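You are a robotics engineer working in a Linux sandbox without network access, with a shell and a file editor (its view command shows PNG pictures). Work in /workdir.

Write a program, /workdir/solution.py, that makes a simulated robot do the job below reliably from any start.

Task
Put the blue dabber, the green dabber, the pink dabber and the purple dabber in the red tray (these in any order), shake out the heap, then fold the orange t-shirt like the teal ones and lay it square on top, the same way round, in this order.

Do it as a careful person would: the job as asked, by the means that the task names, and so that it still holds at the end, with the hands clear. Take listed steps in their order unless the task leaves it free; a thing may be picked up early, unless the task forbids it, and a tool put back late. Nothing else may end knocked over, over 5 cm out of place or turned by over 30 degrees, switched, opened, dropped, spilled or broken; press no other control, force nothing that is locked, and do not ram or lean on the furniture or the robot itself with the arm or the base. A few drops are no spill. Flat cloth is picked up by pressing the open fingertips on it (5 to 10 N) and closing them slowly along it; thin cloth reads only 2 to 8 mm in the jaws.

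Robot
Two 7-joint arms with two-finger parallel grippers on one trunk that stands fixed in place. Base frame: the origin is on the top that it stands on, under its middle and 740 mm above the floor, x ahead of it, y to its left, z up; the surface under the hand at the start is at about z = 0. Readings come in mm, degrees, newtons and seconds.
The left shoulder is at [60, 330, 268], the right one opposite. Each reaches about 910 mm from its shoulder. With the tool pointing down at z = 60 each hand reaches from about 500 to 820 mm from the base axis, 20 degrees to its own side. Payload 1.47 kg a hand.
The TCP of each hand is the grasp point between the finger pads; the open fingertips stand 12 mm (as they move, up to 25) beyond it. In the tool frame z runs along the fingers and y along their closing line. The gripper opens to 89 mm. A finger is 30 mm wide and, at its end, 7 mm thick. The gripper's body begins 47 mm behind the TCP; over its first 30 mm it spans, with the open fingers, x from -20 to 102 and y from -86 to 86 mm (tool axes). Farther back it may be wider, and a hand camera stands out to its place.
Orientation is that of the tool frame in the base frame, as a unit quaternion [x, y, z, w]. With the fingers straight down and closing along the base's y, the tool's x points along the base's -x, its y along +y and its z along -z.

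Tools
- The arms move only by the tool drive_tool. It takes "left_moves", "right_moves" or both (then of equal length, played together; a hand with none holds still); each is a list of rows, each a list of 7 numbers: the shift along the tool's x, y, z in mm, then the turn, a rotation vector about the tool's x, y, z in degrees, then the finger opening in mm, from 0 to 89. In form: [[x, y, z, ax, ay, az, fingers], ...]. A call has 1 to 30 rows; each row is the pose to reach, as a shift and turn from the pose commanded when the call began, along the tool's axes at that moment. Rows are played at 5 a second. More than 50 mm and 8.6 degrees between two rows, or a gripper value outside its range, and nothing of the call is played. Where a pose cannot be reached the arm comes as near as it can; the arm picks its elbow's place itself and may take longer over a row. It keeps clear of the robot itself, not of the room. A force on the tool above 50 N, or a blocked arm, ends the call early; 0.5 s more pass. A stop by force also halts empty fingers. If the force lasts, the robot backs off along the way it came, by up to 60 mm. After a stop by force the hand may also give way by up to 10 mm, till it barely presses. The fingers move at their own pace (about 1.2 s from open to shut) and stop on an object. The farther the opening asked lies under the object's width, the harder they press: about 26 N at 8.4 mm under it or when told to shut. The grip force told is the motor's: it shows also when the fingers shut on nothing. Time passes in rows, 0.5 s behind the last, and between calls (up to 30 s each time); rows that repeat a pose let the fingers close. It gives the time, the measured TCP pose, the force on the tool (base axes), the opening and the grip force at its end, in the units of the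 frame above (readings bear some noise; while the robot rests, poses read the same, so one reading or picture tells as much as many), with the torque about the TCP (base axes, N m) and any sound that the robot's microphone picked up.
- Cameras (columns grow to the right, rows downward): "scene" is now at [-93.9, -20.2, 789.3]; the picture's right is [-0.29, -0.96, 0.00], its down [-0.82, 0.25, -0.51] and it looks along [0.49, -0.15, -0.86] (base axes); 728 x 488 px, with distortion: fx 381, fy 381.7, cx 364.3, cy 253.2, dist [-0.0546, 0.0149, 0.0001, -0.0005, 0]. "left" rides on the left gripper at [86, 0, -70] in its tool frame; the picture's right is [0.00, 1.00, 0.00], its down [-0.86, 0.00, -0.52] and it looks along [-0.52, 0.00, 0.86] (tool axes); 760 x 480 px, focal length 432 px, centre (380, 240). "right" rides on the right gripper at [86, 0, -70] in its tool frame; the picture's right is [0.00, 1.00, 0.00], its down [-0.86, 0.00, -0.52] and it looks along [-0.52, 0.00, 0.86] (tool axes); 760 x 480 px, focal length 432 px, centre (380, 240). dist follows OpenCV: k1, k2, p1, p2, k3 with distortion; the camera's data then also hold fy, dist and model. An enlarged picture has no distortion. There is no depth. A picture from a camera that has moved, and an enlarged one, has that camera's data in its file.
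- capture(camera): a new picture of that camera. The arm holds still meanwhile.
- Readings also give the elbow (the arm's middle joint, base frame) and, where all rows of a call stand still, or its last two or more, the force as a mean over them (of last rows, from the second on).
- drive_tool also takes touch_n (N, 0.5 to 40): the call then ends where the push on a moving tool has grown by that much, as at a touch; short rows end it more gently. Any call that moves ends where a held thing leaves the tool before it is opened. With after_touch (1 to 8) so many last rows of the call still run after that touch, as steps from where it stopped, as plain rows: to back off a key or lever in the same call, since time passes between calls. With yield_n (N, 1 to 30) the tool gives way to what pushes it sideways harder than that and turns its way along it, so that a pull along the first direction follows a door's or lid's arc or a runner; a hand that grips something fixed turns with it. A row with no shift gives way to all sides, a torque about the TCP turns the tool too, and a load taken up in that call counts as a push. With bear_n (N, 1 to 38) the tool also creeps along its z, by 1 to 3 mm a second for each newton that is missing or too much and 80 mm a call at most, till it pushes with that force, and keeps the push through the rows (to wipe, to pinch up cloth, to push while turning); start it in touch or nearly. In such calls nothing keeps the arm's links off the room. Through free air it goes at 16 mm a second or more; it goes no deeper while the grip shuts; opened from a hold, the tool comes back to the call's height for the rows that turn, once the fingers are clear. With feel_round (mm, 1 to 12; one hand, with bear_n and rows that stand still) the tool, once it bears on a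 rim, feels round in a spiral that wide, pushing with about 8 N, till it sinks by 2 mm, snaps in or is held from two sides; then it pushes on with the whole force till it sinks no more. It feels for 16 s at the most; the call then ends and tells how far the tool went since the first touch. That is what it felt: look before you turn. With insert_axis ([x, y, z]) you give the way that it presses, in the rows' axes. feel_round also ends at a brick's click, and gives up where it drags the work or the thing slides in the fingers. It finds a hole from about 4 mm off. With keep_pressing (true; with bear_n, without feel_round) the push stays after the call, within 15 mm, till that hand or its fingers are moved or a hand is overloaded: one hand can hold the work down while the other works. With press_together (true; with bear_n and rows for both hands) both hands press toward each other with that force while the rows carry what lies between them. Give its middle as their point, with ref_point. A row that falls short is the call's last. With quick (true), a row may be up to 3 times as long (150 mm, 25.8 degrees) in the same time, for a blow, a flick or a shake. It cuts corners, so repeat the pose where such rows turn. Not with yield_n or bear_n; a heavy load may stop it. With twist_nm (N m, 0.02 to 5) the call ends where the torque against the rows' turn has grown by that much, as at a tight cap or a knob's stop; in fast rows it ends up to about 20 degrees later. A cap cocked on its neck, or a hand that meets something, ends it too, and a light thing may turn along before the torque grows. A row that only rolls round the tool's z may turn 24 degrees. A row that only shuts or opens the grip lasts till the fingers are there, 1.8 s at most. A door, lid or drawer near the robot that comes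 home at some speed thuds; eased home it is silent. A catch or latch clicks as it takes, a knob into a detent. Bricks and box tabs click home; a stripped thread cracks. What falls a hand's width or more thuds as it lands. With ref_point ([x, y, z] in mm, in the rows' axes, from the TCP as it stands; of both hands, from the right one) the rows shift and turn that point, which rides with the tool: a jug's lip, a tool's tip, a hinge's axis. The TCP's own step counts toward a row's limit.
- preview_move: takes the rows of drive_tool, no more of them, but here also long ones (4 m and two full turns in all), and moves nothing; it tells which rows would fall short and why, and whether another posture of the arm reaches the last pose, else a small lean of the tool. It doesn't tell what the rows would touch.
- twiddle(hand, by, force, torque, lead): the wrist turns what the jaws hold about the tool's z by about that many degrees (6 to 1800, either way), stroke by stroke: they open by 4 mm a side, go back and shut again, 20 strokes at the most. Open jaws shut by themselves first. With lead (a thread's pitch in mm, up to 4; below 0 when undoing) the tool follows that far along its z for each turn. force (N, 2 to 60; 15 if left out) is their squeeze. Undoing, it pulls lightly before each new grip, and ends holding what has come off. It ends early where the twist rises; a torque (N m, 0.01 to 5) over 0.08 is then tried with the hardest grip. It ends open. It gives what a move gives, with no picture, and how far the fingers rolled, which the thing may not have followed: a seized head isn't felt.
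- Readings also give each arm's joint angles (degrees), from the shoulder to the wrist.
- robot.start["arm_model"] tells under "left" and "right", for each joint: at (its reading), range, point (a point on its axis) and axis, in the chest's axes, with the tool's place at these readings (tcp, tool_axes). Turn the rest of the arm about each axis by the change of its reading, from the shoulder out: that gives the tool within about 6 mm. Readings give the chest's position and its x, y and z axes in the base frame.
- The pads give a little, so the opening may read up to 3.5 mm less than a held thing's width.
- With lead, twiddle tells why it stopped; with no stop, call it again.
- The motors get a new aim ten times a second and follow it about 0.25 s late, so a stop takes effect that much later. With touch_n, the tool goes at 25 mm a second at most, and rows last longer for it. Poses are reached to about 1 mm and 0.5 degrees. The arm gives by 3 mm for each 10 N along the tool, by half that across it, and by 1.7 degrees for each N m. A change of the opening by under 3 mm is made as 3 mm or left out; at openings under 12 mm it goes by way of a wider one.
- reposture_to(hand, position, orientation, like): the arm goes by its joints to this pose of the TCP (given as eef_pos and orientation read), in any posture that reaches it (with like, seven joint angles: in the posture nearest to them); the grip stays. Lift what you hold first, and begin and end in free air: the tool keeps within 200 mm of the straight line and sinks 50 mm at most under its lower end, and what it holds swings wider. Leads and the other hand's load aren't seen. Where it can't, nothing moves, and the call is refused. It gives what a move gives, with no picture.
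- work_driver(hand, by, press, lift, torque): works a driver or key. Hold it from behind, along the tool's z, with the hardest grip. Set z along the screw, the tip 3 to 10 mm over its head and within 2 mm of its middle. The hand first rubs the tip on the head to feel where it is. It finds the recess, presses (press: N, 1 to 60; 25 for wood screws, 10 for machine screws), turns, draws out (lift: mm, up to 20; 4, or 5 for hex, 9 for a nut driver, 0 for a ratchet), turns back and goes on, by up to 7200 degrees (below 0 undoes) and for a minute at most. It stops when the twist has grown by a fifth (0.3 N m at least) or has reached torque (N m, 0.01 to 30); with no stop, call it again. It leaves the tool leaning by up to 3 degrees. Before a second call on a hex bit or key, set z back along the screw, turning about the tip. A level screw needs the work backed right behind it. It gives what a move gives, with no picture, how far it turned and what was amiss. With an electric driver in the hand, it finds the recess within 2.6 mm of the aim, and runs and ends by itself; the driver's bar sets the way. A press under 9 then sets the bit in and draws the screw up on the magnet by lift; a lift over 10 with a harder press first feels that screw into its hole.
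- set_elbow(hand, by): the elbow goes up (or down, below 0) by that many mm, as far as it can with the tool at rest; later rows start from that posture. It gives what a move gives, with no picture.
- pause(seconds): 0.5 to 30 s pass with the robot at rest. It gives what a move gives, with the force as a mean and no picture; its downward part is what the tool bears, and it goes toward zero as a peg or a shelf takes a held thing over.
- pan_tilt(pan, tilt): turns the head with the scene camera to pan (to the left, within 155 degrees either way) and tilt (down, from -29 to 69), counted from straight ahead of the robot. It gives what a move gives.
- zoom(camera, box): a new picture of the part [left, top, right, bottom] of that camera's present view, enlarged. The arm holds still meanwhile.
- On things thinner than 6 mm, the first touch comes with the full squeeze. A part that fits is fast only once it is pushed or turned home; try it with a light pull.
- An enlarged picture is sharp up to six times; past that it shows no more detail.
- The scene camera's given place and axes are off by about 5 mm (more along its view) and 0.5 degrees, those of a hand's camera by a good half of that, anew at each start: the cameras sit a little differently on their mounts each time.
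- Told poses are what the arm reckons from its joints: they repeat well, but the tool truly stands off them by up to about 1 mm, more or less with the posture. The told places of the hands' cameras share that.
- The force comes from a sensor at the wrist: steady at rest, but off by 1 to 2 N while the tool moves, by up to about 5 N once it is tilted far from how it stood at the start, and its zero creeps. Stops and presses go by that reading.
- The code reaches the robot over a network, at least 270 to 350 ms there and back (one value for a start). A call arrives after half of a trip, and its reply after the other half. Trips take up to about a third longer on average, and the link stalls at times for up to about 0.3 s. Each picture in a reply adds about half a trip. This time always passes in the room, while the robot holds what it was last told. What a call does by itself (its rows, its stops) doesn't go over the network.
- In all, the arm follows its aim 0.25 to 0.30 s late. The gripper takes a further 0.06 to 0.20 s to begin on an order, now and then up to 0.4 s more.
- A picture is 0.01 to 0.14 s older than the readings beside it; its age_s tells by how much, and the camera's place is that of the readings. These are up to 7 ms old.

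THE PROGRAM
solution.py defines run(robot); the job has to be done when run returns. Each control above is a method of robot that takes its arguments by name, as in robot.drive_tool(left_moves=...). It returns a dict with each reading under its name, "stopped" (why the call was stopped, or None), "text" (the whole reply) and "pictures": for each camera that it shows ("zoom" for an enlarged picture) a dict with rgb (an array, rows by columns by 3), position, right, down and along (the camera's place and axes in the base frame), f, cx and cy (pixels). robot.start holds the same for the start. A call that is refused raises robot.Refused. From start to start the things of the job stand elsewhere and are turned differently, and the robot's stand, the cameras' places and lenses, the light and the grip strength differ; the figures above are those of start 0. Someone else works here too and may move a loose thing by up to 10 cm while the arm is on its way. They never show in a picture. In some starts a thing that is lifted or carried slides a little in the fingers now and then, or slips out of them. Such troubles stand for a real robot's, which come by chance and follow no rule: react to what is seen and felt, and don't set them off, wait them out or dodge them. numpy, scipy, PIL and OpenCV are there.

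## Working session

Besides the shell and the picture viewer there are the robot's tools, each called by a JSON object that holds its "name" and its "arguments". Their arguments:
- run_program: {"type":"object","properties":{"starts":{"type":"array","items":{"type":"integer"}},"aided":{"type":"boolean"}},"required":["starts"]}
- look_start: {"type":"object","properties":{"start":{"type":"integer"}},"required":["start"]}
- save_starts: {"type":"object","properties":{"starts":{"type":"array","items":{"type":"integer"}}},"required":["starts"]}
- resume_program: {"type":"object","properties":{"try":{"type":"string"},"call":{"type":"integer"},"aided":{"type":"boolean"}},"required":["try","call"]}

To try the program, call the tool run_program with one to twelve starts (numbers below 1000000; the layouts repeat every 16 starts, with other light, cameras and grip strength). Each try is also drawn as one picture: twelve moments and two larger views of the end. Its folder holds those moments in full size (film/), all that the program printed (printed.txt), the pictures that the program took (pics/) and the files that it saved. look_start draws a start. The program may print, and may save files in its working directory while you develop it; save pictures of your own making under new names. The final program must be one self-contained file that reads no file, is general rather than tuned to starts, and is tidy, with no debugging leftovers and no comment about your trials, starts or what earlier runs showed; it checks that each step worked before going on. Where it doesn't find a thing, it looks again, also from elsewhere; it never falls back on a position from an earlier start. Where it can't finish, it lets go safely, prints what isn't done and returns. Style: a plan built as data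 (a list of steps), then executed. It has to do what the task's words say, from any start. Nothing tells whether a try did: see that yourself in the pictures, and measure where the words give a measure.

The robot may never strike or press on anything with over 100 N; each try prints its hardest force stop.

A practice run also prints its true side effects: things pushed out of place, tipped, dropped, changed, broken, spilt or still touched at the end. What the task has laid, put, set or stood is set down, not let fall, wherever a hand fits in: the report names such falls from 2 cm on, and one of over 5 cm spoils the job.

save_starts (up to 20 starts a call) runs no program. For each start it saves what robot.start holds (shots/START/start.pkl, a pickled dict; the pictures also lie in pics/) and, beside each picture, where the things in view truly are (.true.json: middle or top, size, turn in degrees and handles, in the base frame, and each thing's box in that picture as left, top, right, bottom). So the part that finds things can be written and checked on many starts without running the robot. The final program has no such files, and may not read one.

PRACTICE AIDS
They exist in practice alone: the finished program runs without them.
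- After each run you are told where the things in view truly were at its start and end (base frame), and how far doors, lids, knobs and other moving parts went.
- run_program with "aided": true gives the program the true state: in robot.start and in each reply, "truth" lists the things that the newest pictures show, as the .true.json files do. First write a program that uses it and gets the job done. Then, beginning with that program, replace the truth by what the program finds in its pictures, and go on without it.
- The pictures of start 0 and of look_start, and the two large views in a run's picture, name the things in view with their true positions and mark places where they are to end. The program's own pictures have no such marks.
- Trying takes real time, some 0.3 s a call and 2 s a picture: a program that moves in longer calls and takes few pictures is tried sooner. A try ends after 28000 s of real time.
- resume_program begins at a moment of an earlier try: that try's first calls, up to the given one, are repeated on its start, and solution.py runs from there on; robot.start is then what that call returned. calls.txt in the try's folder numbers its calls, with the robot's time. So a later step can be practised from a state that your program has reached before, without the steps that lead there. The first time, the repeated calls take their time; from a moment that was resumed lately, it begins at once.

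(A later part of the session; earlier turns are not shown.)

```bash
cd /workdir && cat src/6_cloth.py src/7_shake.py
```

```text
# ----------------------------------------------------------------------------- seeing and pinching cloth

CLOTH_Z = 4.0
SHIRT_LENGTH, SHIRT_WIDTH = 440.0, 316.0


class Cloth:
    """The orange shirt as the scene camera shows it on the level z, between two corners."""

    def __init__(self, eyes, low, high, z=CLOTH_Z):
        self.window = low, high, z
        self.map = eyes.map(*self.window)
        self.orange = morph(self.map.orange(), cv2.MORPH_OPEN, 2)
        printed = self.map.print_yellow() | self.map.named("blue")
        parts = blobs(morph(self.orange, cv2.MORPH_CLOSE, 3), 5000)
        if not parts:
            raise Setback("the orange t-shirt is not in view")
        hull = np.zeros(printed.shape, np.uint8)
        cv2.fillConvexPoly(hull, cv2.convexHull(np.argwhere(parts[0])[:, ::-1].astype(np.int32)), 1)
        self.mask = blobs(ndimage.binary_fill_holes(morph(parts[0] | printed & (hull > 0), cv2.MORPH_CLOSE, 3)))[0]
        self.points, self.outline = self.map.points(self.mask), self.map.outline(self.mask)
        self.middle = self.points.mean(0)
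        self.shows_print = np.count_nonzero(self.map.named("blue") & self.mask) > 400
        self.whole = not (self.mask[[0, -1]].any() or self.mask[:, [0, -1]].any())

    def covers(self, points):
        return self.map.sample(self.mask, points) > 0.5

    def edge(self, start, heading, breadth=10):
        """How far the cloth reaches from start along a heading, in the mean over a strip."""
        local = Frame(start, heading).local(self.points)
        reaches = [local[np.abs(local[:, 1] - across) < 1, 0].max(initial=0) for across in range(-breadth, breadth + 1, 2)]
        return float(np.median(reaches))

    def has_moved(self, eyes):
        """Arms in the way can only hide cloth, so it has moved if some shows where there was none."""
        now = eyes.map(*self.window)
        fresh = now.orange() & ~now.black() & ~morph(self.mask | self.orange | self.map.named("red"), cv2.MORPH_DILATE, 6)
        note("fresh", np.count_nonzero(morph(fresh, cv2.MORPH_OPEN, 3)))  #DEV
        return np.count_nonzero(morph(fresh, cv2.MORPH_OPEN, 3)) > 500


def see_shirt(job):
    job.arms.park()
    try:
        cloth = Cloth(job.eyes, (30, -340), (job.far_edge + 30, 340))
        if cloth.whole:
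            return cloth
    except Setback:
        pass
    return Cloth(job.eyes, (-100, -750), (job.far_edge + 80, job.arms.side_wall))


def clearance(job, points):
    """How far points are from the things that stand round the shirt."""
    return np.min([box.distance(points) - margin for box, margin in
                   ((job.pile, 8), (job.tray, 0), (job.palette, -5)) if box], axis=0)


@dataclass
class Grip:
    """The inner finger stands on the cloth at xy; the other closes on it from the heading outward."""
    xy: np.ndarray
    outward: float
    yaw: float
    opening: int = 40

    def pose(self, z, opening):
        return Pose(self.xy + unit(self.outward) * max(opening, 5) / 2, z, self.yaw, opening)

    def room(self, job):
        footprint = list(product(np.linspace(-14, self.opening + 14, 4), (-20, 0, 20)))
        return clearance(job, Frame(self.xy, self.outward).world(footprint)).min()

    def make_room(self, job, heading, limit):
        """Shifts the grip along a heading till the open fingers are clear of other things."""
        for _ in range(0, int(limit), 2):
            if self.room(job) > 3:
                return self
            self.xy = self.xy + 2 * unit(heading)
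        raise Setback("there is no room for the fingers")


def holding(arms):
    return [hand for hand in HANDS if arms.width(hand) > arms.aim[hand][6] + 1.2]


def check_hold(arms, hands=HANDS):
    if set(hands) - set(holding(arms)):
        raise Setback("the fingers do not hold the cloth")


def pinch(job, cloth, grips, z=6, force=7, hover=HOVER, thickness=2.2):
    """Presses the open fingertips on the cloth and closes them slowly along it; a hand that misses bites deeper."""
    arms = job.arms

    def poses(height, shut=0.0):
        return {hand: grip.pose(height, grip.opening * (1 - shut)) for hand, grip in grips.items()}

    for hand, pose in poses(hover).items():
        arms.travel(hand, pose)
    if cloth.has_moved(job.eyes):
        raise Setback("the shirt has been moved")
    arms.move(poses(hover), poses(hover), poses(z + 55), shift=35)
    for attempt in range(3):
        if attempt:
            arms.move(poses(z + 4), poses(z + 4), poses(z + 4), poses(z + 25))
            for grip in grips.values():
                grip.xy = grip.xy - 8 * unit(grip.outward)
            arms.move(poses(z + 25))
        level = z
        if arms.move(poses(z), touch_n=10):
            level = max(arms.tip(hand)[2] for hand in grips)
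            if level > z + 14:
                raise Setback("the fingers met something above the cloth")
        arms.move(*[poses(level, shut) for shut in (0, 0, 0, 0.17, 0.35, 0.52, 0.7, 1)], bear_n=min(force + 2 * attempt, 10))
        grips = {hand: grip for hand, grip in grips.items() if arms.width(hand) < thickness}
        if not grips:
            return
    raise Setback("the fingers do not get hold of the cloth")


# --------------------------------------------------------------------------------------- shaking out

ROUNDS = 10
SHAKE_X = 330.0
HEM_BITE, HEM_INSET = 20.0, 22.0
HALF_SHIRT = np.array([(0, 158, 35), (130, 160, 25), (265, 165, 25), (275, 200, 30), (335, 225, 35), (400, 140, 25),
                       (SHIRT_LENGTH, 55, 25)])        # its outline from the hem up: along, across, room wanted
FLAT_SHIRT = np.vstack([HALF_SHIRT, HALF_SHIRT * [1, -1, 1]])


class Pair:
    """Both hands holding the shirt side by side; the left hand is to the left of the heading.

    With jaws 0 they close along the line between the hands, with 90 across it.
    """

    def __init__(self, arms, points, later, jaws):
        self.arms = arms
        self.middle = (points["left"] + points["right"]) / 2
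        self.heading = wrap(heading_of(points["left"] - points["right"]) - 90)
        self.span = norm(points["left"] - points["right"])
        self.turns = {}
        for hand in HANDS:
            stations = [(self.place(hand, middle, heading), heading + jaws)
                        for middle, heading in [(self.middle, self.heading), *later]]
            self.turns[hand] = jaws + easiest_half_turns(hand, stations)

    def place(self, hand, middle, heading):
        return middle + SIDE[hand] * self.span / 2 * unit(heading + 90)

    def strain(self, middle, heading):
        return max(abs(roll(hand, self.place(hand, middle, heading), heading + self.turns[hand])) for hand in HANDS)

    def at(self, middle, heading, z):
        return {hand: Pose(self.place(hand, middle, heading), z, heading + self.turns[hand]) for hand in HANDS}

    def swing(self, first, last):
        """Waypoints from one (middle, heading, z) to another along which the hands keep their distance."""
        count = 1 + int(abs(last[1] - first[1]) / 15)
        return [self.at(*(a + (b - a) * k / count for a, b in zip(first, last))) for k in range(1, count + 1)]

    def carry(self, *waypoints, **options):
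        self.arms.move(*waypoints, **options)
        check_hold(self.arms)

    def stretch(self, middle, z, widest, force, slack):
        """Parts the hands till the cloth pulls, then eases off."""
        self.span = widest
        self.carry(self.at(middle, 0, z), touch_n=force)
        self.span = norm((self.arms.tip("left") - self.arms.tip("right"))[:2]) - slack
        note("span", self.span + slack)  #DEV

    def shake(self, middle, z):
        self.carry(*[self.at(middle, 0, z + rise) for rise in (0, 90, 0, 90, 0, 0, 0)], shift=110)

    def release(self, heading, stroke):
        """Opens, and strokes the edge that was held out along the heading."""
        tips = {hand: self.arms.tip(hand) for hand in HANDS}

        def poses(further, rise):
            return {hand: self.arms.pose(hand, xy=tip[:2] + further * unit(heading), z=tip[2] + rise, opening=22)
                    for hand, tip in tips.items()}

        self.arms.move(*[poses(4, 0)] * 3)
        self.arms.move(poses(4 + stroke, 0), poses(8 + stroke, 60), shift=12)


class Hanging:
    """The shirt hanging from the height z: its outline as (drop, across), and which side it shows the robot."""

    def __init__(self, view, middle, z):
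        drop, across = np.mgrid[0:z - 15:2, -300:301:2]
        source = view.pixels(np.stack([middle[0] + 0 * drop, middle[1] + across, z - drop], -1)).astype(np.float32)

        def upright(mask):
            sheet = cv2.remap(mask.astype(np.uint8), source[..., 0], source[..., 1], cv2.INTER_NEAREST)
            return morph(sheet, cv2.MORPH_OPEN, 1)

        parts = blobs(morph(upright(view.orange() & ~view.black()), cv2.MORPH_CLOSE, 2), 2000)
        if not parts:
            raise Setback("the shirt does not hang from the hands")
        cloth = parts[0]
        within = (np.maximum.accumulate(cloth, 1) & np.maximum.accumulate(cloth[:, ::-1], 1)[:, ::-1]
                  & np.maximum.accumulate(cloth[::-1], 0)[::-1])
        printed = (upright(view.print_blue()) & (drop > 15) | upright(view.print_yellow()) & (drop > 70)) & within
        self.shows_front = np.count_nonzero(printed) > 70
        self.outline = cv2.convexHull(np.stack([drop[cloth], across[cloth]], -1).astype(np.float32))[:, 0]
        self.outline = cv2.approxPolyDP(self.outline, 12, True)[:, 0].astype(float)
        note("print", np.count_nonzero(printed), self.outline.tolist())  #DEV


def roomiest_place(job, shape, wish, headings):
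    """A frame near the wished place in which a shape has the most room.

    shape lists (along, across, room wanted); headings gives a cost for each heading that may be used.
    """
    shape = np.asarray(shape, float)
    origins = wish + np.array(list(product(range(-60, 61, 10), range(-120, 121, 5))), float)
    options = []
    for heading, cost in headings.items():
        points = origins[:, None] + Frame(np.zeros(2), heading).world(shape[:, :2])
        cramped = [(shape[:, 2] - clearance(job, points)) * shape[:, 2] / 30,
                   3 * (points[..., 0] - job.far_edge + 22), 2 * (85 - points[..., 0]),
                   *[2 * (185 - np.linalg.norm(points - SHOULDER[hand], axis=-1)) for hand in HANDS]]
        costs = cost + (np.maximum(cramped, 0) ** 2).sum((0, 2)) + (origins - wish) ** 2 @ [0.1, 0.03]
        options.append((costs.min(), Frame(origins[np.argmin(costs)], heading)))
    note("place", min(options, key=lambda option: option[0]))  #DEV
    return min(options, key=lambda option: option[0])[1]


def free_middle(job):
    """The middle of the lane between the things to the left and to the right."""
    lanes = np.stack(np.meshgrid(np.arange(200, job.far_edge - 50, 20), np.arange(-80, 81, 5.0)), -1)
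    return np.array([SHAKE_X, lanes[np.argmax(clearance(job, lanes).min(1)), 0, 1]])


def lay_front_up(job, pair, hanging, middle, z, sideways):
    """Draws the hanging shirt over the table while lowering it, so that it comes to lie on its back.

    Laid sideways, it can be taken up again with the hands changed over, which turns it round.
    """
    behind, mirror = (180, -1) if hanging.shows_front else (0, 1)
    half = min(hanging.outline[:, 0].max(), 300 if sideways else 380) / 2
    span = min(pair.span, 340)
    shape = [(along - half, side * span / 2, room) for side in (1, -1) for along, room in ((0, 55), (50, 45))]
    shape += [(min(drop - half, half), mirror * across, 35) for drop, across in hanging.outline if drop > 110]
    headings = {heading + turn + behind: cost + 4 * turn ** 2 + 3 * max(pair.strain(middle, heading + turn) - 125, 0) ** 2
                for heading, cost in (((90, 0), (-98, 2000)) if sideways else ((0, 0),)) for turn in range(-12, 13, 4)}
    place = roomiest_place(job, shape, middle, headings)
    heading = place.heading - behind

    def drawn(share, height):
        return pair.at(place.world([half * (1 - 2 * share), 0]), heading, height)

    top = max(2 * half - 5, 200)
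    way = [*pair.swing((middle, 0, z), (place.world([half, 0]), heading, top + 60)), drawn(0, top), drawn(0.3, 0.72 * top)]
    pair.span = span
    pair.carry(*way, drawn(0.6, 0.44 * top), drawn(0.9, 68), drawn(1, 14))
    job.let_go_at = [job.arms.tip(hand)[:2] for hand in HANDS]
    return place.heading + 180


def far_corners(job, cloth):
    """The two corners that lie farthest apart, above all sideways, but not the two that were held last."""
    free = cloth.points[(clearance(job, cloth.points) > 25) & (cloth.points[:, 0] < job.far_edge - 15)]
    if len(free) < 3000:
        raise Setback("the shirt lies on other things")
    corners = cv2.convexHull(free.astype(np.float32))[:, 0].astype(float)

    def merit(two):
        again = all(any(norm(corner - xy) < 80 for xy in job.let_go_at) for corner in two)
        return norm((two[0] - two[1]) * [0.7, 1]) * (0.5 if again else 1)

    return dict(zip(HANDS, sorted(max(combinations(corners, 2), key=merit), key=lambda corner: -corner[1])))


def spread_by_corners(job, cloth):
    """Lifts the shirt by two far corners, stretches and shakes it, and lays it down again."""
    points = {hand: xy + 32 * unit(heading_of(cloth.middle - xy)) for hand, xy in far_corners(job, cloth).items()}
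    draw("corners", cloth.map, cloth.mask, dots=points.values())  #DEV
    middle, z = free_middle(job), 445
    pair = Pair(job.arms, points, [(middle, 0), (middle, 90)], jaws=0)
    grips = {hand: Grip(xy, pair.heading + 90 * SIDE[hand], pair.heading + pair.turns[hand], 44)
             .make_room(job, heading_of(cloth.middle - xy), 60) for hand, xy in points.items()}
    pinch(job, cloth, grips, z=9, hover=HOVER + 30, thickness=1.5)
    pair.span = norm(grips["left"].xy - grips["right"].xy)
    lifted = ((grips["left"].xy + grips["right"].xy) / 2, pair.heading, 175)
    pair.carry(pair.at(*lifted), *pair.swing(lifted, (middle, 0, z)))
    pair.stretch(middle, z, 560, 3, 20)
    pair.shake(middle, z)
    hanging = Hanging(job.eyes.scene(), middle, z)
    pair.release(lay_front_up(job, pair, hanging, middle, z, sideways=hanging.shows_front and pair.span < 435), 0)


def find_hem(cloth):
    """The two ends of the straight edge that has a seam running just inside it, or None."""
    shade = np.log(cloth.map.value + 0.05)
    outline = cv2.approxPolyDP(cloth.outline.astype(np.float32), 3, True)[:, 0].astype(float)
    best, hem = 0.0, None
    for a, b in combinations(outline, 2):
        length = norm(b - a)
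        if not 0.7 * SHIRT_WIDTH < length < 1.08 * SHIRT_WIDTH:
            continue
        if Frame(a, heading_of(b - a)).local(cloth.middle)[1] < 0:
            a, b = b, a
        depths = np.arange(-24, 60)
        grid = Frame(a, heading_of(b - a)).world(np.stack(np.meshgrid(np.arange(8, length - 8, 2), depths, indexing="ij"), -1))
        inside = cloth.covers(grid)
        border = np.argmax(inside, axis=1)
        straight = (border > 0) & (border < 48)
        if straight.mean() < 0.8:
            continue
        inward = np.minimum(border, 48)[:, None] + np.arange(32)
        strip = ndimage.uniform_filter1d(np.take_along_axis(cloth.map.sample(shade, grid), inward, 1), 5, axis=0)
        dip = np.minimum(strip[:, :-8], strip[:, 8:]) - strip[:, 4:-4]
        seam = (dip[:, 4:20].max(1) > 0.015) & straight
        level = np.abs(np.gradient(ndimage.uniform_filter1d(border.astype(float), 5))) < 1
        score = 2 * (np.count_nonzero(seam & level) - np.count_nonzero(~level)) + 0.2 * length
        if seam.mean() > 0.6 and score > best:
            best, hem = score, (a, b)
            None and note("hem", a, b, round(length), round(seam.mean(), 2), round(score), np.median(dip[:, 4:20].max(1)).round(3), np.median(dip[:, 4:20].argmax(1)) + 8)  #DEV
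    return hem


def lay_by_hem(job, cloth, hem):
    """Lifts the shirt by the hem, shakes it, and lays it flat on its front if it hangs the right way round."""
    edge = Frame((hem[0] + hem[1]) / 2, heading_of(hem[1] - hem[0]) + 90)
    ends = []
    for side in (1, -1):
        across = side * (min(cloth.edge(edge.world([32, 0]), edge.heading + 90 * side, 4), 0.53 * SHIRT_WIDTH) - HEM_INSET)
        along = 40 + HEM_BITE - cloth.edge(edge.world([40, across]), edge.heading + 180, 6)
        ends.append(Grip(edge.world([along, across]), edge.heading + 180, 0).make_room(job, edge.heading - 90 * side, 70))
    heading = wrap(edge.heading + 180 * cloth.shows_print)
    heading += 180 * (abs(heading) > 112)
    grips = dict(zip(HANDS, sorted(ends, key=lambda grip: -grip.xy @ unit(heading + 90))))
    draw("hem", cloth.map, cloth.mask, dots=[grip.xy for grip in grips.values()])  #DEV

    place = roomiest_place(job, FLAT_SHIRT, [140, 0], {turn: 3 * turn ** 2 for turn in range(-15, 16, 3)})
    middle, z = free_middle(job), 475
    near, far = place.world([HEM_BITE, 0]), place.world([SHIRT_LENGTH, 0])
    pair = Pair(job.arms, {hand: grip.xy for hand, grip in grips.items()}, [(middle, 0), (near, place.heading)], jaws=90)
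    note("heading", pair.heading, pair.span)  #DEV
    for hand, grip in grips.items():
        grip.yaw = pair.heading + pair.turns[hand]
    pinch(job, cloth, grips, z=7)
    pair.span -= 8
    pair.carry(pair.at(pair.middle + 40 * unit(edge.heading), pair.heading, 125), pair.at(middle, pair.heading, z),
               *pair.swing((middle, pair.heading, z), (middle, 0, z)))
    pair.stretch(middle, z, SHIRT_WIDTH - 16, 2, 16)
    pair.shake(middle, z)
    hanging = Hanging(job.eyes.scene(), middle, z)
    if hanging.shows_front:
        pair.carry(pair.at(far, place.heading, z - 10), pair.at(far, place.heading, 375), pair.at(near, place.heading, 11))
        pair.release(place.heading + 180, 40)
    else:
        pair.release(lay_front_up(job, pair, hanging, middle, z, sideways=True), 25)


def flat_shirt(cloth):
    """The frame (middle of the hem, heading to the collar) of a shirt that lies open on its front, or None."""
    box = bounding_box(cloth.points, 0)
    frame = Frame(cloth.middle, box.heading if abs(box.heading) < 20 else 0)
    for _ in range(3):
        hem = [cloth.edge(frame.world([60, across]), frame.heading + 180) for across in (-95, 95)]
        frame = Frame(frame.world([60 - np.mean(hem), 0]), frame.heading)
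        stations = np.arange(50, 240, 20)
        left, right = np.array([[cloth.edge(frame.world([along, 0]), frame.heading + turn, 2) for along in stations]
                                for turn in (90, -90)])
        slope, offset = np.polyfit(stations, (left - right) / 2, 1)
        frame = Frame(frame.world([0, offset]), frame.heading + np.degrees(np.arctan(slope)))
    top = np.array([100 + cloth.edge(frame.world([100, across]), frame.heading) for across in (-105, -55, 0, 55, 105)])
    note("flat?", frame, "hem", hem, "widths", left + right, "top", top, cloth.shows_print)  #DEV
    is_open = (np.abs(left + right - SHIRT_WIDTH).max() < 28 and abs(hem[0] - hem[1]) < 22
               and np.abs(top - (SHIRT_LENGTH - np.array([32, 6, 14, 6, 32]))).max() < 22)
    return frame if is_open and not cloth.shows_print and abs(frame.heading) < 25 else None


def shake_out(job):
    """Shakes the shirt out, whatever its state, till it lies open and flat on its front."""
    for _ in range(ROUNDS):
        survey_things(job)
        cloth = see_shirt(job)
        job.shirt = flat_shirt(cloth) if len(cloth.points) > 110000 else None
        if job.shirt:
            return
        if _ == ROUNDS - 1: draw("last", cloth.map, cloth.mask); break  #DEV
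        hem = find_hem(cloth) if len(cloth.points) > 55000 else None
        if hem:
            lay_by_hem(job, cloth, hem)
        else:
            spread_by_corners(job, cloth)
    raise Setback("the shirt does not come to lie flat")
```

```bash
cd /workdir && cat src/8_fold.py src/9_plan.py dev/hooks.py dev/t3.py build.sh dev/lg.sh dev/lib.py
```

```text
# ------------------------------------------------------------------------------------------- folding

HALF_WIDTH = FOLDED_SIZE[1] / 2 - 4     # the fold itself takes up a little


def fold_side(job, side):
    """Folds one side in with its sleeve: one hand takes it near the hem, the other at the sleeve."""
    arms, shirt = job.arms, job.shirt
    cloth = see_shirt(job)
    outward = shirt.heading + 90 * side
    grips = {}
    for hand, along, bite in (("left", 50, 22), ("right", SHIRT_LENGTH - 105, 32)):
        xy = shirt.world([along, side * (cloth.edge(shirt.world([along, 0]), outward) - bite)])
        grips[hand] = Grip(xy, outward, 180 + shirt.heading, 38).make_room(job, outward + 180, 70)
    draw("side", cloth.map, cloth.mask, [shirt.world([[0, -HALF_WIDTH], [440, -HALF_WIDTH], [440, HALF_WIDTH], [0, HALF_WIDTH]])], [g.xy for g in grips.values()])  #DEV
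    pinch(job, cloth, grips, z=5)

    def poses(turn, rise, further=0, opening=0):
        result = {}
        for hand, grip in grips.items():
            along, across = shirt.local(grip.xy)
            flap = side * across - HALF_WIDTH
            across = HALF_WIDTH + 4 + (flap - 4) * np.cos(turn) - further
            result[hand] = Pose(shirt.world([along, side * across]), rise + 0.8 * flap * np.sin(turn), grip.yaw, opening)
        return result

    arms.move(*[poses(turn, 3 + 3 * turn) for turn in np.linspace(0, np.pi, 9)[1:]])
    check_hold(arms)
    arms.move(*[poses(np.pi, 14, 6, 20)] * 3)
    arms.move(poses(np.pi, 16, 36, 20), poses(np.pi, 70, 46, 20), shift=15)


def fold_in_half(job):
    """Takes the strip by its shoulders and lays them on the hem."""
    arms = job.arms
    cloth = see_shirt(job)
    strip = bounding_box(cloth.points, job.shirt.heading)
    note("strip", strip)  #DEV
    grips, landing = {}, {}
    for hand, side in SIDE.items():
        def beside(along):
            return strip.world([0, side * (cloth.edge(strip.world([along, 0]), strip.heading + 90 * side) - 24)])
        upper, lower = beside(SHIRT_LENGTH / 2 - 60), beside(50 - SHIRT_LENGTH / 2)
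        grips[hand] = Grip(upper + (cloth.edge(upper, strip.heading) - 26) * unit(strip.heading),
                           strip.heading, strip.heading + 180 + 90 * side)
        landing[hand] = lower - (cloth.edge(lower, strip.heading + 180) - 24) * unit(strip.heading)
    draw("half", cloth.map, cloth.mask, [strip.corners()], [g.xy for g in grips.values()] + list(landing.values()))  #DEV
    pinch(job, cloth, grips, z=6)

    def poses(share, z, opening=0, further=0):
        return {hand: Pose(grip.xy + share * (landing[hand] - grip.xy) - further * unit(strip.heading), z,
                           grip.yaw - 30 * share * SIDE[hand], opening) for hand, grip in grips.items()}

    arms.move(*[poses((1 - np.cos(t)) / 2, 3 + 18 * t / np.pi + 140 * np.sin(t)) for t in np.linspace(0, np.pi, 15)[1:]])
    check_hold(arms)
    arms.move(*[poses(1, 22, 24, 6)] * 3)
    arms.move(poses(1, 24, 24, 30), poses(1, 80, 24, 35), shift=15)


def lay_on_pile(job):
    """Pinches all layers at the collar end, lets the packet hang, and drapes it on the pile from the far end."""
    arms = job.arms
    cloth = see_shirt(job)
    find_pile(job)
    cloth = Cloth(job.eyes, cloth.middle - 200, cloth.middle + 200, 10)
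    packet = bounding_box(cloth.points, job.shirt.heading)
    length = cloth.edge(packet.origin, packet.heading, 50) + packet.size[0] / 2 - 42       # from the grips to the fold
    held = Frame(packet.world([42 - packet.size[0] / 2, 0]), packet.heading)
    offsets = {hand: np.array([0, side * (packet.size[1] / 2 - 30)]) for hand, side in SIDE.items()}
    note("packet", packet, length)  #DEV

    def grips(frame):
        return {hand: Grip(frame.world(offsets[hand]), frame.heading + 180 - 20 * side, frame.heading + 180 + 70 * side, 60)
                for hand, side in SIDE.items()}

    def poses(frame, along, z, opening=0):
        return {hand: grip.pose(z, opening) for hand, grip in grips(Frame(frame.world([along, 0]), frame.heading)).items()}

    draw("packet", cloth.map, cloth.mask, [packet.corners()], [g.xy for g in grips(held).values()])  #DEV
    pinch(job, cloth, grips(held), z=15, force=9, thickness=4)
    arms.move(*[poses(held, along, z) for along, z in ((5, 40), (50, 120), (140, 190), (160, 250))])
    check_hold(arms)
    pile = job.pile
    end = pile.size[0] / 2 - 4 - length
    first, last = held.world([160, 0]), pile.world([end + 161, 0])
    arms.move(*[poses(Frame(first + k * (last - first), held.heading + k * (pile.heading - held.heading)), 0, 250)
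                for k in np.linspace(0, 1, 7)[1:]])
    check_hold(arms)
    arms.move(*[poses(pile, end + 161 * (1 - np.sin(t)), 51 + 145 * np.cos(t)) for t in np.linspace(0, np.pi / 2, 10)])
    check_hold(arms)
    arms.move(*[poses(pile, end, 51, opening) for opening in (24, 36, 48, 60, 60)], poses(pile, end, 75, 60), poses(pile, end, 150, 60))


def check_pile(job):
    job.arms.park()
    cloth = Cloth(job.eyes, job.pile.origin - 190, job.pile.origin + 190, 50)
    packet = bounding_box(cloth.points, job.pile.heading)
    note("final", packet, job.pile.local(packet.corners()))  #DEV
    draw("final", cloth.map, cloth.mask, [job.pile.corners()])  #DEV


# ------------------------------------------------------------------------------------------ the plan

@dataclass
class Step:
    name: str
    action: Callable
    arguments: tuple = ()
    back_to: str = None     # where to take up the job if this step fails; left out, the step is tried again
    tries: int = 4


SHAKE = "shake out the heap and lay the shirt flat"
PLAN = [
    Step("look round", survey_room),
    Step("calibrate the scene camera", calibrate_scene_camera),
    *[Step(f"put the {colour} dabber in the red tray", stow_dabber, (colour,)) for colour in DABBERS],
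    Step("see that all dabbers are in the tray", check_dabbers),
    Step(SHAKE, shake_out, tries=8),
    Step("fold in the left side", fold_side, (1,), SHAKE),
    Step("fold in the right side", fold_side, (-1,), SHAKE),
    Step("fold the shirt in half", fold_in_half, (), SHAKE),
    Step("lay it on the teal pile", lay_on_pile, (), SHAKE),
    Step("see that it lies square on the pile", check_pile, (), SHAKE),
]


def set_down(job):
    """Brings what the hands hold down to the table: cloth is drawn out along the free lane."""
    arms = job.arms
    full = holding(arms)
    if any(arms.width(hand) > 14 for hand in full):
        arms.move({hand: arms.pose(hand, z=LYING_GRIP_Z) for hand in full}, touch_n=3)
    elif any(arms.tip(hand)[2] > 40 for hand in full):
        arms.move({hand: arms.pose(hand, z=max(arms.tip(hand)[2], 250)) for hand in HANDS})
        arms.park([hand for hand in HANDS if hand not in full])
        middle = np.mean([arms.tip(hand)[:2] for hand in full], axis=0)
        lane, reach = free_middle(job), 150 - abs(arms.tip(full[0])[0] - middle[0])
        arms.move(*[{hand: arms.pose(hand, xy=arms.tip(hand)[:2] - middle + lane + [ahead, 0], z=z) for hand in full}
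                    for ahead, z in ((0, 520), (reach, 480), (-reach, 100), (-reach, 25))])


def open_hands(job):
    arms = job.arms
    arms.move(*[{hand: arms.pose(hand, opening=min(max(arms.width(hand) + 14, 30), 60)) for hand in HANDS}] * 4)


def let_go(job):
    """Sets down what is held, opens the hands and takes them away; each part is tried even if another fails."""
    for part in (set_down, open_hands, lambda job: job.arms.park()):
        try:
            part(job)
        except (Setback, job.arms.robot.Refused) as trouble:
            print(f"while letting go: {trouble}")


def execute(job, plan):
    names = [step.name for step in plan]
    failures = dict.fromkeys(names, 0)
    index = 0
    while index < len(plan):
        step = plan[index]
        try:
            note("STEP", step.name)  #DEV
            step.action(job, *step.arguments)
            index += 1
        except (Setback, job.arms.robot.Refused) as trouble:
            print(f"{step.name}: {trouble}")
            note("SETBACK", trouble)  #DEV
            let_go(job)
            failures[step.name] += 1
            if failures[step.name] >= step.tries:
                print("Not done: " + "; ".join(names[index:]))
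                return
            index = names.index(step.back_to or step.name)


def run(robot):
    execute(Job(robot), PLAN)


# ---- development hooks
import os, time, pickle, traceback
np.set_printoptions(suppress=True, precision=1, linewidth=220)
T0 = time.time()
LOG = open("log.txt", "w")
START = int(os.getcwd().split("start")[-1].split("_")[0])
def note(*x):
    print("   ", *x, file=LOG, flush=True)
COUNT = [0]
def draw(name, m, mask=None, lines=(), dots=(), text=""):
    im = np.ascontiguousarray(m.rgb[..., ::-1])
    if mask is not None:
        cs, _ = cv2.findContours(mask.astype(np.uint8), cv2.RETR_LIST, cv2.CHAIN_APPROX_NONE)
        cv2.drawContours(im, cs, -1, (0, 160, 0), 1)
    for l in lines:
        cv2.polylines(im, [np.round((m.high - np.array(l))[:, ::-1]).astype(np.int32)], True, (255, 0, 0), 1)
    for d in dots:
        cv2.circle(im, tuple(int(v) for v in (m.high - d)[::-1]), 4, (255, 0, 255), -1)
    cv2.putText(im, text, (3, im.shape[0] - 8), 0, 0.6, (0, 0, 0), 2)
    COUNT[0] += 1
    cv2.imwrite(f"d{COUNT[0]:02d}_{name}.png", im)
def keep(name, obj):
    COUNT[0] += 1
    pickle.dump(obj, open(f"k{COUNT[0]:02d}_{name}.pkl", "wb"))
class Spy:
    def __init__(self, robot):
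        self.r, self.start, self.Refused, self.n = robot, robot.start, robot.Refused, 0
        self.truth = robot.start.get("truth")
        self.seen = None
    def __getattr__(self, name):
        def call(**kw):
            self.n += 1
            try:
                r = getattr(self.r, name)(**kw)
            except self.Refused as e:
                print(f"#{self.n} {name} REFUSED {e}", file=LOG, flush=True); raise
            who = [f.name for f in traceback.extract_stack()[:-1] if f.name not in ("move", "play", "<genexpr>", "travel")][-1]
            s = f"#{self.n} {name[:5]} {who}"
            if "left_eef_pos" in r:
                s += f" t={r['time']:.0f}/{time.time() - T0:.0f}"
                for h in HANDS:
                    if h + "_moves" in kw or kw.get("hand") == h:
                        q = r[h + "_joint angles"]
                        s += f" |{h[0]} {np.round(r[h + '_eef_pos']).astype(int).tolist()} w{r[h + '_gripper_width']} F{np.round(r[h + '_contact_force']).astype(int).tolist()} e{np.round(r[h + '_elbow'][:2]).astype(int).tolist()} j{q[2]:.0f},{q[6]:.0f}".replace(", ", ",")
                s += " " + " / ".join(l[:190] for l in r["text"].split("\n") if not l.startswith(("time", "left_", "right_", "chest", "head pan", "left joints allow", "right joints allow", "hardest press", "stops so far")) and "as much as was asked" not in l)
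                if r["stopped"] and "as much as" in r["stopped"]: s += " touch"
            if name not in ("zoom", "capture"): print(s, file=LOG, flush=True)
            if r.get("truth"):
                self.truth = r["truth"]
                for t in r["truth"]:
                    if "orange" in t["name"] and name == "zoom":
                        s = f"truth {np.array(t['own_corners'], int).tolist()} neck {t['neck']} open {t['lies_open']} top {t['top_z']} mid {t['centre']} corners {np.array(t['corners'], int)[:, :2].tolist()}"
                        if s != self.seen: note(s)
                        self.seen = s
            return r
        return call

ROUNDS = 3
def run(robot):
    robot = Spy(robot)
    job = Job(robot)
    for s in PLAN: s.tries = 1
    execute(job, PLAN[:2]); keep("fix", (job.eyes.fix, job.far_edge))
    execute(job, PLAN[7:])
#!/bin/bash
# build.sh dev/tN.py : development build
cd /workdir; cat src/[0-9]*.py dev/hooks.py "$@" > solution.py; python3 -m py_compile solution.py
#!/bin/bash
# lg.sh run pattern : compact log lines
for d in /workdir/runs/$1_start*; do echo "== ${d##*/}: $(grep -E "^    ($2)" $d/log.txt | sed 's/np.float64//g; s/Frame(origin=array//; s/Box(origin=array//; s/\(\.[0-9]\)[0-9]*/\1/g; s/^ *//' | cut -c1-${3:-200} | tr '\n' ';')"; done
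# loads the src modules for offline tests
import glob, json, os, sys, cv2, numpy as np
sys.path.insert(0, '/workdir/dev')
for f in sorted(glob.glob('/workdir/src/[0-9]*.py')):
    exec(compile(open(f).read(), f, 'exec'))
from vis0 import load, save, top
np.set_printoptions(suppress=True, precision=1, linewidth=220)
QUIET = [False]
def note(*x):
    if not QUIET[0]: print("   ", *x)
DRAWN = []
def draw(name, m, mask=None, lines=(), dots=(), text=""):
    im = np.ascontiguousarray(m.rgb[..., ::-1])
    if mask is not None:
        cs, _ = cv2.findContours(mask.astype(np.uint8), cv2.RETR_LIST, cv2.CHAIN_APPROX_NONE)
        cv2.drawContours(im, cs, -1, (0, 160, 0), 1)
    for l in lines:
        cv2.polylines(im, [np.round((m.high - np.array(l))[:, ::-1]).astype(np.int32)], True, (255, 0, 0), 1)
    for k, d in enumerate(dots):
        cv2.circle(im, tuple(int(v) for v in (m.high - d)[::-1]), 4, (255, 0, 255) if k else (0, 0, 0), -1)
    cv2.putText(im, text, (3, im.shape[0] - 8), 0, 0.6, (0, 0, 0), 2)
    DRAWN.append(im)
def sheet(name, cols, w, ims=None):
    ims = [cv2.resize(i, (w, int(i.shape[0] * w / i.shape[1])), interpolation=cv2.INTER_AREA) for i in (ims or DRAWN)]
    h = max(i.shape[0] for i in ims); rows = (len(ims) + cols - 1) // cols
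    S = np.zeros((rows * h, cols * w, 3), np.uint8)
    for k, im in enumerate(ims): S[(k // cols) * h:(k // cols) * h + im.shape[0], (k % cols) * w:(k % cols + 1) * w] = im
    cv2.imwrite(f'/workdir/pics/{name}.png', S); DRAWN.clear()
def truth(n):
    out = {}
    for f in glob.glob(f'/workdir/shots/{n % 16}/pics/*.true.json'):
        for o in json.load(open(f))['things']: out[o['name']] = o
    return out
import pickle
PILES={0:(365,315,118),1:(332,339,80),2:(381,364,62),3:(475,351,69),4:(369,358,62),5:(349,259,102),6:(448,339,116),7:(381,295,89),8:(436,324,74),9:(402,303,69),12:(433,380,67),14:(442,321,91)}
def run_views(d, kind='zoom'):
    fix, fe = pickle.load(open(glob.glob(f'/workdir/runs/{d}/k*_fix.pkl')[0],'rb'))
    return [(f, fix, fe) for f in sorted(glob.glob(f'/workdir/runs/{d}/pics/*{kind}.png'))]
```

{"name": "run_program", "arguments": {"starts": [0,2,7,15,1,5,4,14], "aided": true}}

```text
start 0: the program ran to its end; ended at 115 s after 62 calls; force stops 0; side effects: none; picture: runs/016_start0/film.png
truly, at the start (base frame, mm): dabber middle [461.0, -480.0, 31.0], turned -93.0 degrees; red tray top [264.0, -322.0, 4.0], turned 93.0 degrees; dabber middle [465.0, -400.0, 31.0], turned -93.0 degrees; dabber middle [389.0, -476.0, 31.0], turned -93.0 degrees; dabber middle [393.0, -396.0, 31.0], turned -93.0 degrees; orange t-shirt middle [305.0, -37.0, 33.0], its own corners (two of the hem, then the upper outer ends) [[231.0, -35.0, 2.0], [295.0, -30.0, 2.0], [346.0, -134.0, 1.0], [248.0, 41.0, 1.0]], the middle of its top edge [394.0, -54.0, 2.0], 20% lying open; white palette middle [427.0, -438.0, 5.0], turned 87.0 degrees; red tray middle [264.0, -322.0, 15.0], turned 93.0 degrees; folded teal t-shirt middle [365.0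, 315.0, 31.0], turned 118.0 degrees; grey shirt tray middle [98.0, -604.0, 43.0], turned 88.0 degrees
truly, at the end (base frame, mm): dabber middle [461.0, -480.0, 31.0], turned -93.0 degrees; red tray top [264.0, -322.0, 4.0], turned 93.0 degrees; dabber middle [465.0, -400.0, 31.0], turned -93.0 degrees; dabber middle [389.0, -476.0, 31.0], turned -93.0 degrees; dabber middle [393.0, -396.0, 31.0], turned -93.0 degrees; orange t-shirt middle [371.0, -39.0, 12.0], its own corners (two of the hem, then the upper outer ends) [[507.0, -224.0, 2.0], [338.0, -75.0, 2.0], [530.0, 128.0, 12.0], [197.0, -151.0, 12.0]], the middle of its top edge [291.0, 85.0, 2.0], 51% lying open; folded teal t-shirt middle [365.0, 315.0, 31.0], turned 118.0 degrees; white palette middle [427.0, -438.0, 5.0], turned 87.0 degrees; folded teal t-shirt middle [359.0, 311.0, 10.0], turned 116.0 degrees; red tray middle [264.0, -322.0, 15.0], turned 93.0 degrees
shake out the heap and lay the shirt flat: the shirt does not come to lie flat
Not done: shake out the heap and lay the shirt flat; fold in the left side; fold in the right side; fold the shirt in half; lay it on the teal pile; see that it lies square on the pile

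start 2: the program ran to its end; ended at 113 s after 62 calls; force stops 0; side effects: none; picture: runs/016_start2/film.png
truly, at the start (base frame, mm): dabber middle [411.0, -395.0, 31.0], turned 112.0 degrees; red tray top [241.0, -291.0, 4.0], turned 114.0 degrees; dabber middle [441.0, -470.0, 31.0], turned 112.0 degrees; dabber middle [478.0, -369.0, 31.0], turned 112.0 degrees; dabber middle [507.0, -443.0, 31.0], turned 112.0 degrees; orange t-shirt middle [305.0, 13.0, 33.0], its own corners (two of the hem, then the upper outer ends) [[231.0, 15.0, 2.0], [295.0, 20.0, 2.0], [346.0, -84.0, 1.0], [248.0, 91.0, 1.0]], the middle of its top edge [394.0, -4.0, 2.0], 20% lying open; white palette middle [459.0, -419.0, 5.0], turned -68.0 degrees; grey shirt tray middle [136.0, -561.0, 43.0], turned 89.0 degrees; red tray middle [241.0, -291.0, 15.0], turned 114.0 degrees
truly, at the end (base frame, mm): dabber middle [411.0, -395.0, 31.0], turned 112.0 degrees; red tray top [241.0, -291.0, 4.0], turned 114.0 degrees; dabber middle [441.0, -470.0, 31.0], turned 112.0 degrees; dabber middle [478.0, -369.0, 31.0], turned 112.0 degrees; dabber middle [507.0, -443.0, 31.0], turned 112.0 degrees; orange t-shirt middle [366.0, 1.0, 12.0], its own corners (two of the hem, then the upper outer ends) [[507.0, -186.0, 2.0], [329.0, -39.0, 2.0], [518.0, 182.0, 9.0], [198.0, -112.0, 10.0]], the middle of its top edge [283.0, 126.0, 2.0], 54% lying open; folded teal t-shirt middle [381.0, 364.0, 31.0], turned 62.0 degrees; folded teal t-shirt middle [372.0, 360.0, 10.0], turned 60.0 degrees; white palette middle [459.0, -419.0, 5.0], turned -68.0 degrees; red tray middle [241.0, -291.0, 15.0], turned 114.0 degrees; grey shirt tray middle [136.0, -561.0, 43.0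], turned 89.0 degrees
shake out the heap and lay the shirt flat: the shirt does not come to lie flat
Not done: shake out the heap and lay the shirt flat; fold in the left side; fold in the right side; fold the shirt in half; lay it on the teal pile; see that it lies square on the pile

start 7: the program ran to its end; ended at 120 s after 62 calls; force stops 0; side effects: none; picture: runs/016_start7/film.png
truly, at the start (base frame, mm): dabber middle [543.0, -319.0, 31.0], turned -74.0 degrees; red tray top [259.0, -260.0, 4.0], turned 62.0 degrees; dabber middle [521.0, -242.0, 31.0], turned -74.0 degrees; dabber middle [474.0, -339.0, 31.0], turned -74.0 degrees; dabber middle [452.0, -262.0, 31.0], turned -74.0 degrees; orange t-shirt middle [355.0, 13.0, 33.0], its own corners (two of the hem, then the upper outer ends) [[281.0, 15.0, 2.0], [345.0, 20.0, 2.0], [396.0, -84.0, 1.0], [298.0, 91.0, 1.0]], the middle of its top edge [444.0, -4.0, 2.0], 20% lying open; grey shirt tray middle [127.0, -553.0, 43.0], turned 89.0 degrees; white palette middle [497.0, -290.0, 5.0], turned 106.0 degrees; red tray middle [259.0, -260.0, 15.0], turned 62.0 degrees
truly, at the end (base frame, mm): dabber middle [543.0, -319.0, 31.0], turned -74.0 degrees; red tray top [259.0, -260.0, 4.0], turned 62.0 degrees; dabber middle [521.0, -242.0, 31.0], turned -74.0 degrees; dabber middle [474.0, -339.0, 31.0], turned -74.0 degrees; dabber middle [452.0, -262.0, 31.0], turned -74.0 degrees; orange t-shirt middle [338.0, -29.0, 5.0], its own corners (two of the hem, then the upper outer ends) [[99.0, -148.0, 11.0], [141.0, 164.0, 8.0], [498.0, 103.0, 18.0], [423.0, -221.0, 32.0]], the middle of its top edge [535.0, -59.0, 2.0], 92% lying open; folded teal t-shirt middle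 [381.0, 295.0, 31.0], turned 89.0 degrees; folded teal t-shirt middle [371.0, 294.0, 10.0], turned 86.0 degrees; white palette middle [497.0, -290.0, 5.0], turned 106.0 degrees; red tray middle [259.0, -260.0, 15.0], turned 62.0 degrees; grey shirt tray middle [127.0, -553.0, 43.0], turned 89.0 degrees
shake out the heap and lay the shirt flat: the shirt does not come to lie flat
Not done: shake out the heap and lay the shirt flat; fold in the left side; fold in the right side; fold the shirt in half; lay it on the teal pile; see that it lies square on the pile

start 15: the program ran to its end; ended at 120 s after 56 calls; force stops 0; side effects: none; picture: runs/016_start15/film.png
truly, at the start (base frame, mm): dabber middle [592.0, -397.0, 31.0], turned -91.0 degrees; red tray top [329.0, -324.0, 4.0], turned 81.0 degrees; dabber middle [594.0, -317.0, 31.0], turned -91.0 degrees; dabber middle [520.0, -395.0, 31.0], turned -91.0 degrees; dabber middle [522.0, -315.0, 31.0], turned -91.0 degrees; orange t-shirt middle [405.0, -37.0, 33.0], its own corners (two of the hem, then the upper outer ends) [[331.0, -35.0, 2.0], [395.0, -30.0, 2.0], [446.0, -134.0, 1.0], [348.0, 41.0, 1.0]], the middle of its top edge [494.0, -54.0, 2.0], 20% lying open; red tray middle [329.0, -324.0, 15.0], turned 81.0 degrees; grey shirt tray middle [202.0, -613.0, 43.0], turned 88.0 degrees; folded teal t-shirt middle [439.0, 258.0, 31.0], turned 75.0 degrees; white palette middle [557.0, -356.0, 5.0], turned 89.0 degrees; folded teal t-shirt middle [430.0, 258.0, 10.0], turned 72.0 degrees
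truly, at the end (base frame, mm): dabber middle [592.0, -397.0, 31.0], turned -91.0 degrees; red tray top [329.0, -324.0, 4.0], turned 81.0 degrees; dabber middle [594.0, -317.0, 31.0], turned -91.0 degrees; dabber middle [520.0, -395.0, 31.0], turned -91.0 degrees; dabber middle [522.0, -315.0, 31.0], turned -91.0 degrees; orange t-shirt middle [319.0, -41.0, 11.0], its own corners (two of the hem, then the upper outer ends) [[289.0, -167.0, 27.0], [301.0, 65.0, 35.0], [381.0, 109.0, 1.0], [340.0, -233.0, 8.0]], the middle of its top edge [493.0, -50.0, 2.0], 58% lying open; folded teal t-shirt middle [439.0, 258.0, 31.0], turned 75.0 degrees; red tray middle [329.0, -324.0, 15.0], turned 81.0 degrees; folded teal t-shirt middle [430.0, 258.0, 10.0], turned 72.0 degrees; white palette middle [557.0, -356.0, 5.0], turned 89.0 degrees; grey shirt tray middle [202.0, -613.0, 43.0], turned 88.0 degrees
shake out the heap and lay the shirt flat: stopped in row 23 (right hand): the arm was blocked (upper arm on something outside); the commanded pose is now the measured one
while letting go: stopped in row 21 (right hand): the arm was blocked (upper arm on something outside); the commanded pose is now the measured one
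Not done: shake out the heap and lay the shirt flat; fold in the left side; fold in the right side; fold the shirt in half; lay it on the teal pile; see that it lies square on the pile

start 1: the program ran to its end; ended at 257 s after 125 calls; force stops 0; side effects: none; picture: runs/016_start1/film.png
truly, at the start (base frame, mm): dabber middle [399.0, -312.0, 31.0], turned 99.0 degrees; red tray top [269.0, -328.0, 4.0], turned 93.0 degrees; dabber middle [412.0, -391.0, 31.0], turned 99.0 degrees; dabber middle [470.0, -301.0, 31.0], turned 99.0 degrees; dabber middle [483.0, -380.0, 31.0], turned 99.0 degrees; orange t-shirt middle [295.0, -3.0, 33.0], its own corners (two of the hem, then the upper outer ends) [[369.0, -5.0, 2.0], [305.0, -10.0, 2.0], [254.0, 94.0, 1.0], [352.0, -81.0, 1.0]], the middle of its top edge [206.0, 14.0, 2.0], 20% lying open; white palette middle [441.0, -346.0, 5.0], turned -81.0 degrees; red tray middle [269.0, -328.0, 15.0], turned 93.0 degrees; grey shirt tray middle [95.0, -562.0, 43.0], turned 88.0 degrees
truly, at the end (base frame, mm): dabber middle [399.0, -312.0, 31.0], turned 99.0 degrees; red tray top [269.0, -328.0, 4.0], turned 93.0 degrees; dabber middle [412.0, -391.0, 31.0], turned 99.0 degrees; dabber middle [470.0, -301.0, 31.0], turned 99.0 degrees; dabber middle [483.0, -380.0, 31.0], turned 99.0 degrees; orange t-shirt middle [342.0, 334.0, 56.0], its own corners (two of the hem, then the upper outer ends) [[234.0, 321.0, 46.0], [252.0, 393.0, 51.0], [377.0, 349.0, 50.0], [366.0, 283.0, 50.0]], the middle of its top edge [223.0, 372.0, 46.0], 28% lying open; folded teal t-shirt middle [332.0, 339.0, 31.0], turned 80.0 degrees; white palette middle [441.0, -346.0, 5.0], turned -81.0 degrees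; folded teal t-shirt middle [322.0, 342.0, 10.0], turned 78.0 degrees; red tray middle [269.0, -328.0, 15.0], turned 93.0 degrees

start 5: the program ran to its end; ended at 253 s after 122 calls; force stops 0; side effects: none; picture: runs/016_start5/film.png
truly, at the start (base frame, mm): dabber middle [403.0, -346.0, 31.0], turned 157.0 degrees; red tray top [249.0, -317.0, 4.0], turned 88.0 degrees; dabber middle [477.0, -377.0, 31.0], turned 157.0 degrees; dabber middle [431.0, -279.0, 31.0], turned 157.0 degrees; dabber middle [505.0, -311.0, 31.0], turned 157.0 degrees; orange t-shirt middle [295.0, -53.0, 33.0], its own corners (two of the hem, then the upper outer ends) [[369.0, -55.0, 2.0], [305.0, -60.0, 2.0], [254.0, 44.0, 1.0], [352.0, -131.0, 1.0]], the middle of its top edge [206.0, -36.0, 2.0], 20% lying open; white palette middle [454.0, -328.0, 5.0], turned -23.0 degrees; red tray middle [249.0, -317.0, 15.0], turned 88.0 degrees
truly, at the end (base frame, mm): dabber middle [404.0, -346.0, 31.0], turned 157.0 degrees; red tray top [249.0, -317.0, 4.0], turned 88.0 degrees; dabber middle [477.0, -377.0, 31.0], turned 157.0 degrees; dabber middle [432.0, -280.0, 31.0], turned 157.0 degrees; dabber middle [506.0, -311.0, 31.0], turned 157.0 degrees; orange t-shirt middle [361.0, 258.0, 55.0], its own corners (two of the hem, then the upper outer ends) [[258.0, 207.0, 46.0], [252.0, 269.0, 53.0], [368.0, 254.0, 47.0], [415.0, 205.0, 51.0]], the middle of its top edge [244.0, 249.0, 56.0], 27% lying open; white palette middle [455.0, -329.0, 5.0], turned -24.0 degrees; folded teal t-shirt middle [349.0, 259.0, 31.0], turned 102.0 degrees; folded teal t-shirt middle [338.0, 247.0, 10.0], turned 100.0 degrees; red tray middle [249.0, -317.0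, 15.0], turned 88.0 degrees

start 4: the program ran to its end; ended at 258 s after 121 calls; force stops 0; side effects: none; picture: runs/016_start4/film.png
truly, at the start (base frame, mm): dabber middle [547.0, -382.0, 31.0], turned -95.0 degrees; red tray top [313.0, -269.0, 4.0], turned 80.0 degrees; dabber middle [554.0, -302.0, 31.0], turned -95.0 degrees; dabber middle [475.0, -375.0, 31.0], turned -95.0 degrees; dabber middle [483.0, -296.0, 31.0], turned -95.0 degrees; orange t-shirt middle [345.0, -3.0, 33.0], its own corners (two of the hem, then the upper outer ends) [[419.0, -5.0, 2.0], [355.0, -10.0, 2.0], [304.0, 94.0, 1.0], [402.0, -81.0, 1.0]], the middle of its top edge [256.0, 14.0, 2.0], 20% lying open; red tray middle [313.0, -269.0, 15.0], turned 80.0 degrees; white palette middle [515.0, -339.0, 5.0], turned 85.0 degrees; grey shirt tray middle [118.0, -557.0, 43.0], turned 87.0 degrees
truly, at the end (base frame, mm): dabber middle [547.0, -382.0, 31.0], turned -95.0 degrees; red tray top [313.0, -269.0, 4.0], turned 80.0 degrees; dabber middle [554.0, -302.0, 31.0], turned -95.0 degrees; dabber middle [475.0, -375.0, 31.0], turned -95.0 degrees; dabber middle [483.0, -296.0, 31.0], turned -95.0 degrees; orange t-shirt middle [374.0, 285.0, 44.0], its own corners (two of the hem, then the upper outer ends) [[343.0, 138.0, 17.0], [290.0, 179.0, 9.0], [382.0, 317.0, 60.0], [397.0, 306.0, 66.0]], the middle of its top edge [284.0, 413.0, 47.0], 37% lying open; folded teal t-shirt middle [369.0, 358.0, 31.0], turned 62.0 degrees; folded teal t-shirt middle [361.0, 354.0, 10.0], turned 59.0 degrees; white palette middle [515.0, -339.0, 5.0], turned 85.0 degrees; red tray middle [313.0, -269.0, 15.0], turned 80.0 degrees

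start 14: the program ran to its end; ended at 260 s after 125 calls; force stops 0; side effects: none; picture: runs/016_start14/film.png
truly, at the start (base frame, mm): dabber middle [542.0, -356.0, 31.0], turned 69.0 degrees; red tray top [299.0, -248.0, 4.0], turned 88.0 degrees; dabber middle [513.0, -431.0, 31.0], turned 69.0 degrees; dabber middle [609.0, -382.0, 31.0], turned 69.0 degrees; dabber middle [581.0, -457.0, 31.0], turned 69.0 degrees; orange t-shirt middle [395.0, -3.0, 33.0], its own corners (two of the hem, then the upper outer ends) [[469.0, -5.0, 2.0], [405.0, -10.0, 2.0], [354.0, 94.0, 1.0], [452.0, -81.0, 1.0]], the middle of its top edge [306.0, 14.0, 2.0], 20% lying open; red tray middle [299.0, -248.0, 15.0], turned 88.0 degrees; grey shirt tray middle [189.0, -550.0, 43.0], turned 90.0 degrees; white palette middle [561.0, -406.0, 5.0], turned -111.0 degrees
truly, at the end (base frame, mm): dabber middle [542.0, -356.0, 31.0], turned 69.0 degrees; red tray top [299.0, -248.0, 4.0], turned 88.0 degrees; dabber middle [513.0, -431.0, 31.0], turned 69.0 degrees; dabber middle [609.0, -382.0, 31.0], turned 69.0 degrees; dabber middle [581.0, -457.0, 31.0], turned 69.0 degrees; orange t-shirt middle [460.0, 325.0, 62.0], its own corners (two of the hem, then the upper outer ends) [[388.0, 367.0, 43.0], [366.0, 364.0, 46.0], [478.0, 320.0, 68.0], [472.0, 271.0, 64.0]], the middle of its top edge [333.0, 323.0, 43.0], 27% lying open; folded teal t-shirt middle [442.0, 321.0, 31.0], turned 91.0 degrees; folded teal t-shirt middle [432.0, 318.0, 10.0], turned 88.0 degrees; white palette middle [561.0, -406.0, 5.0], turned -111.0 degrees; red tray middle [299.0, -248.0, 15.0], turned 88.0 degrees; grey shirt tray middle [189.0, -550.0, 43.0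], turned 90.0 degrees
```

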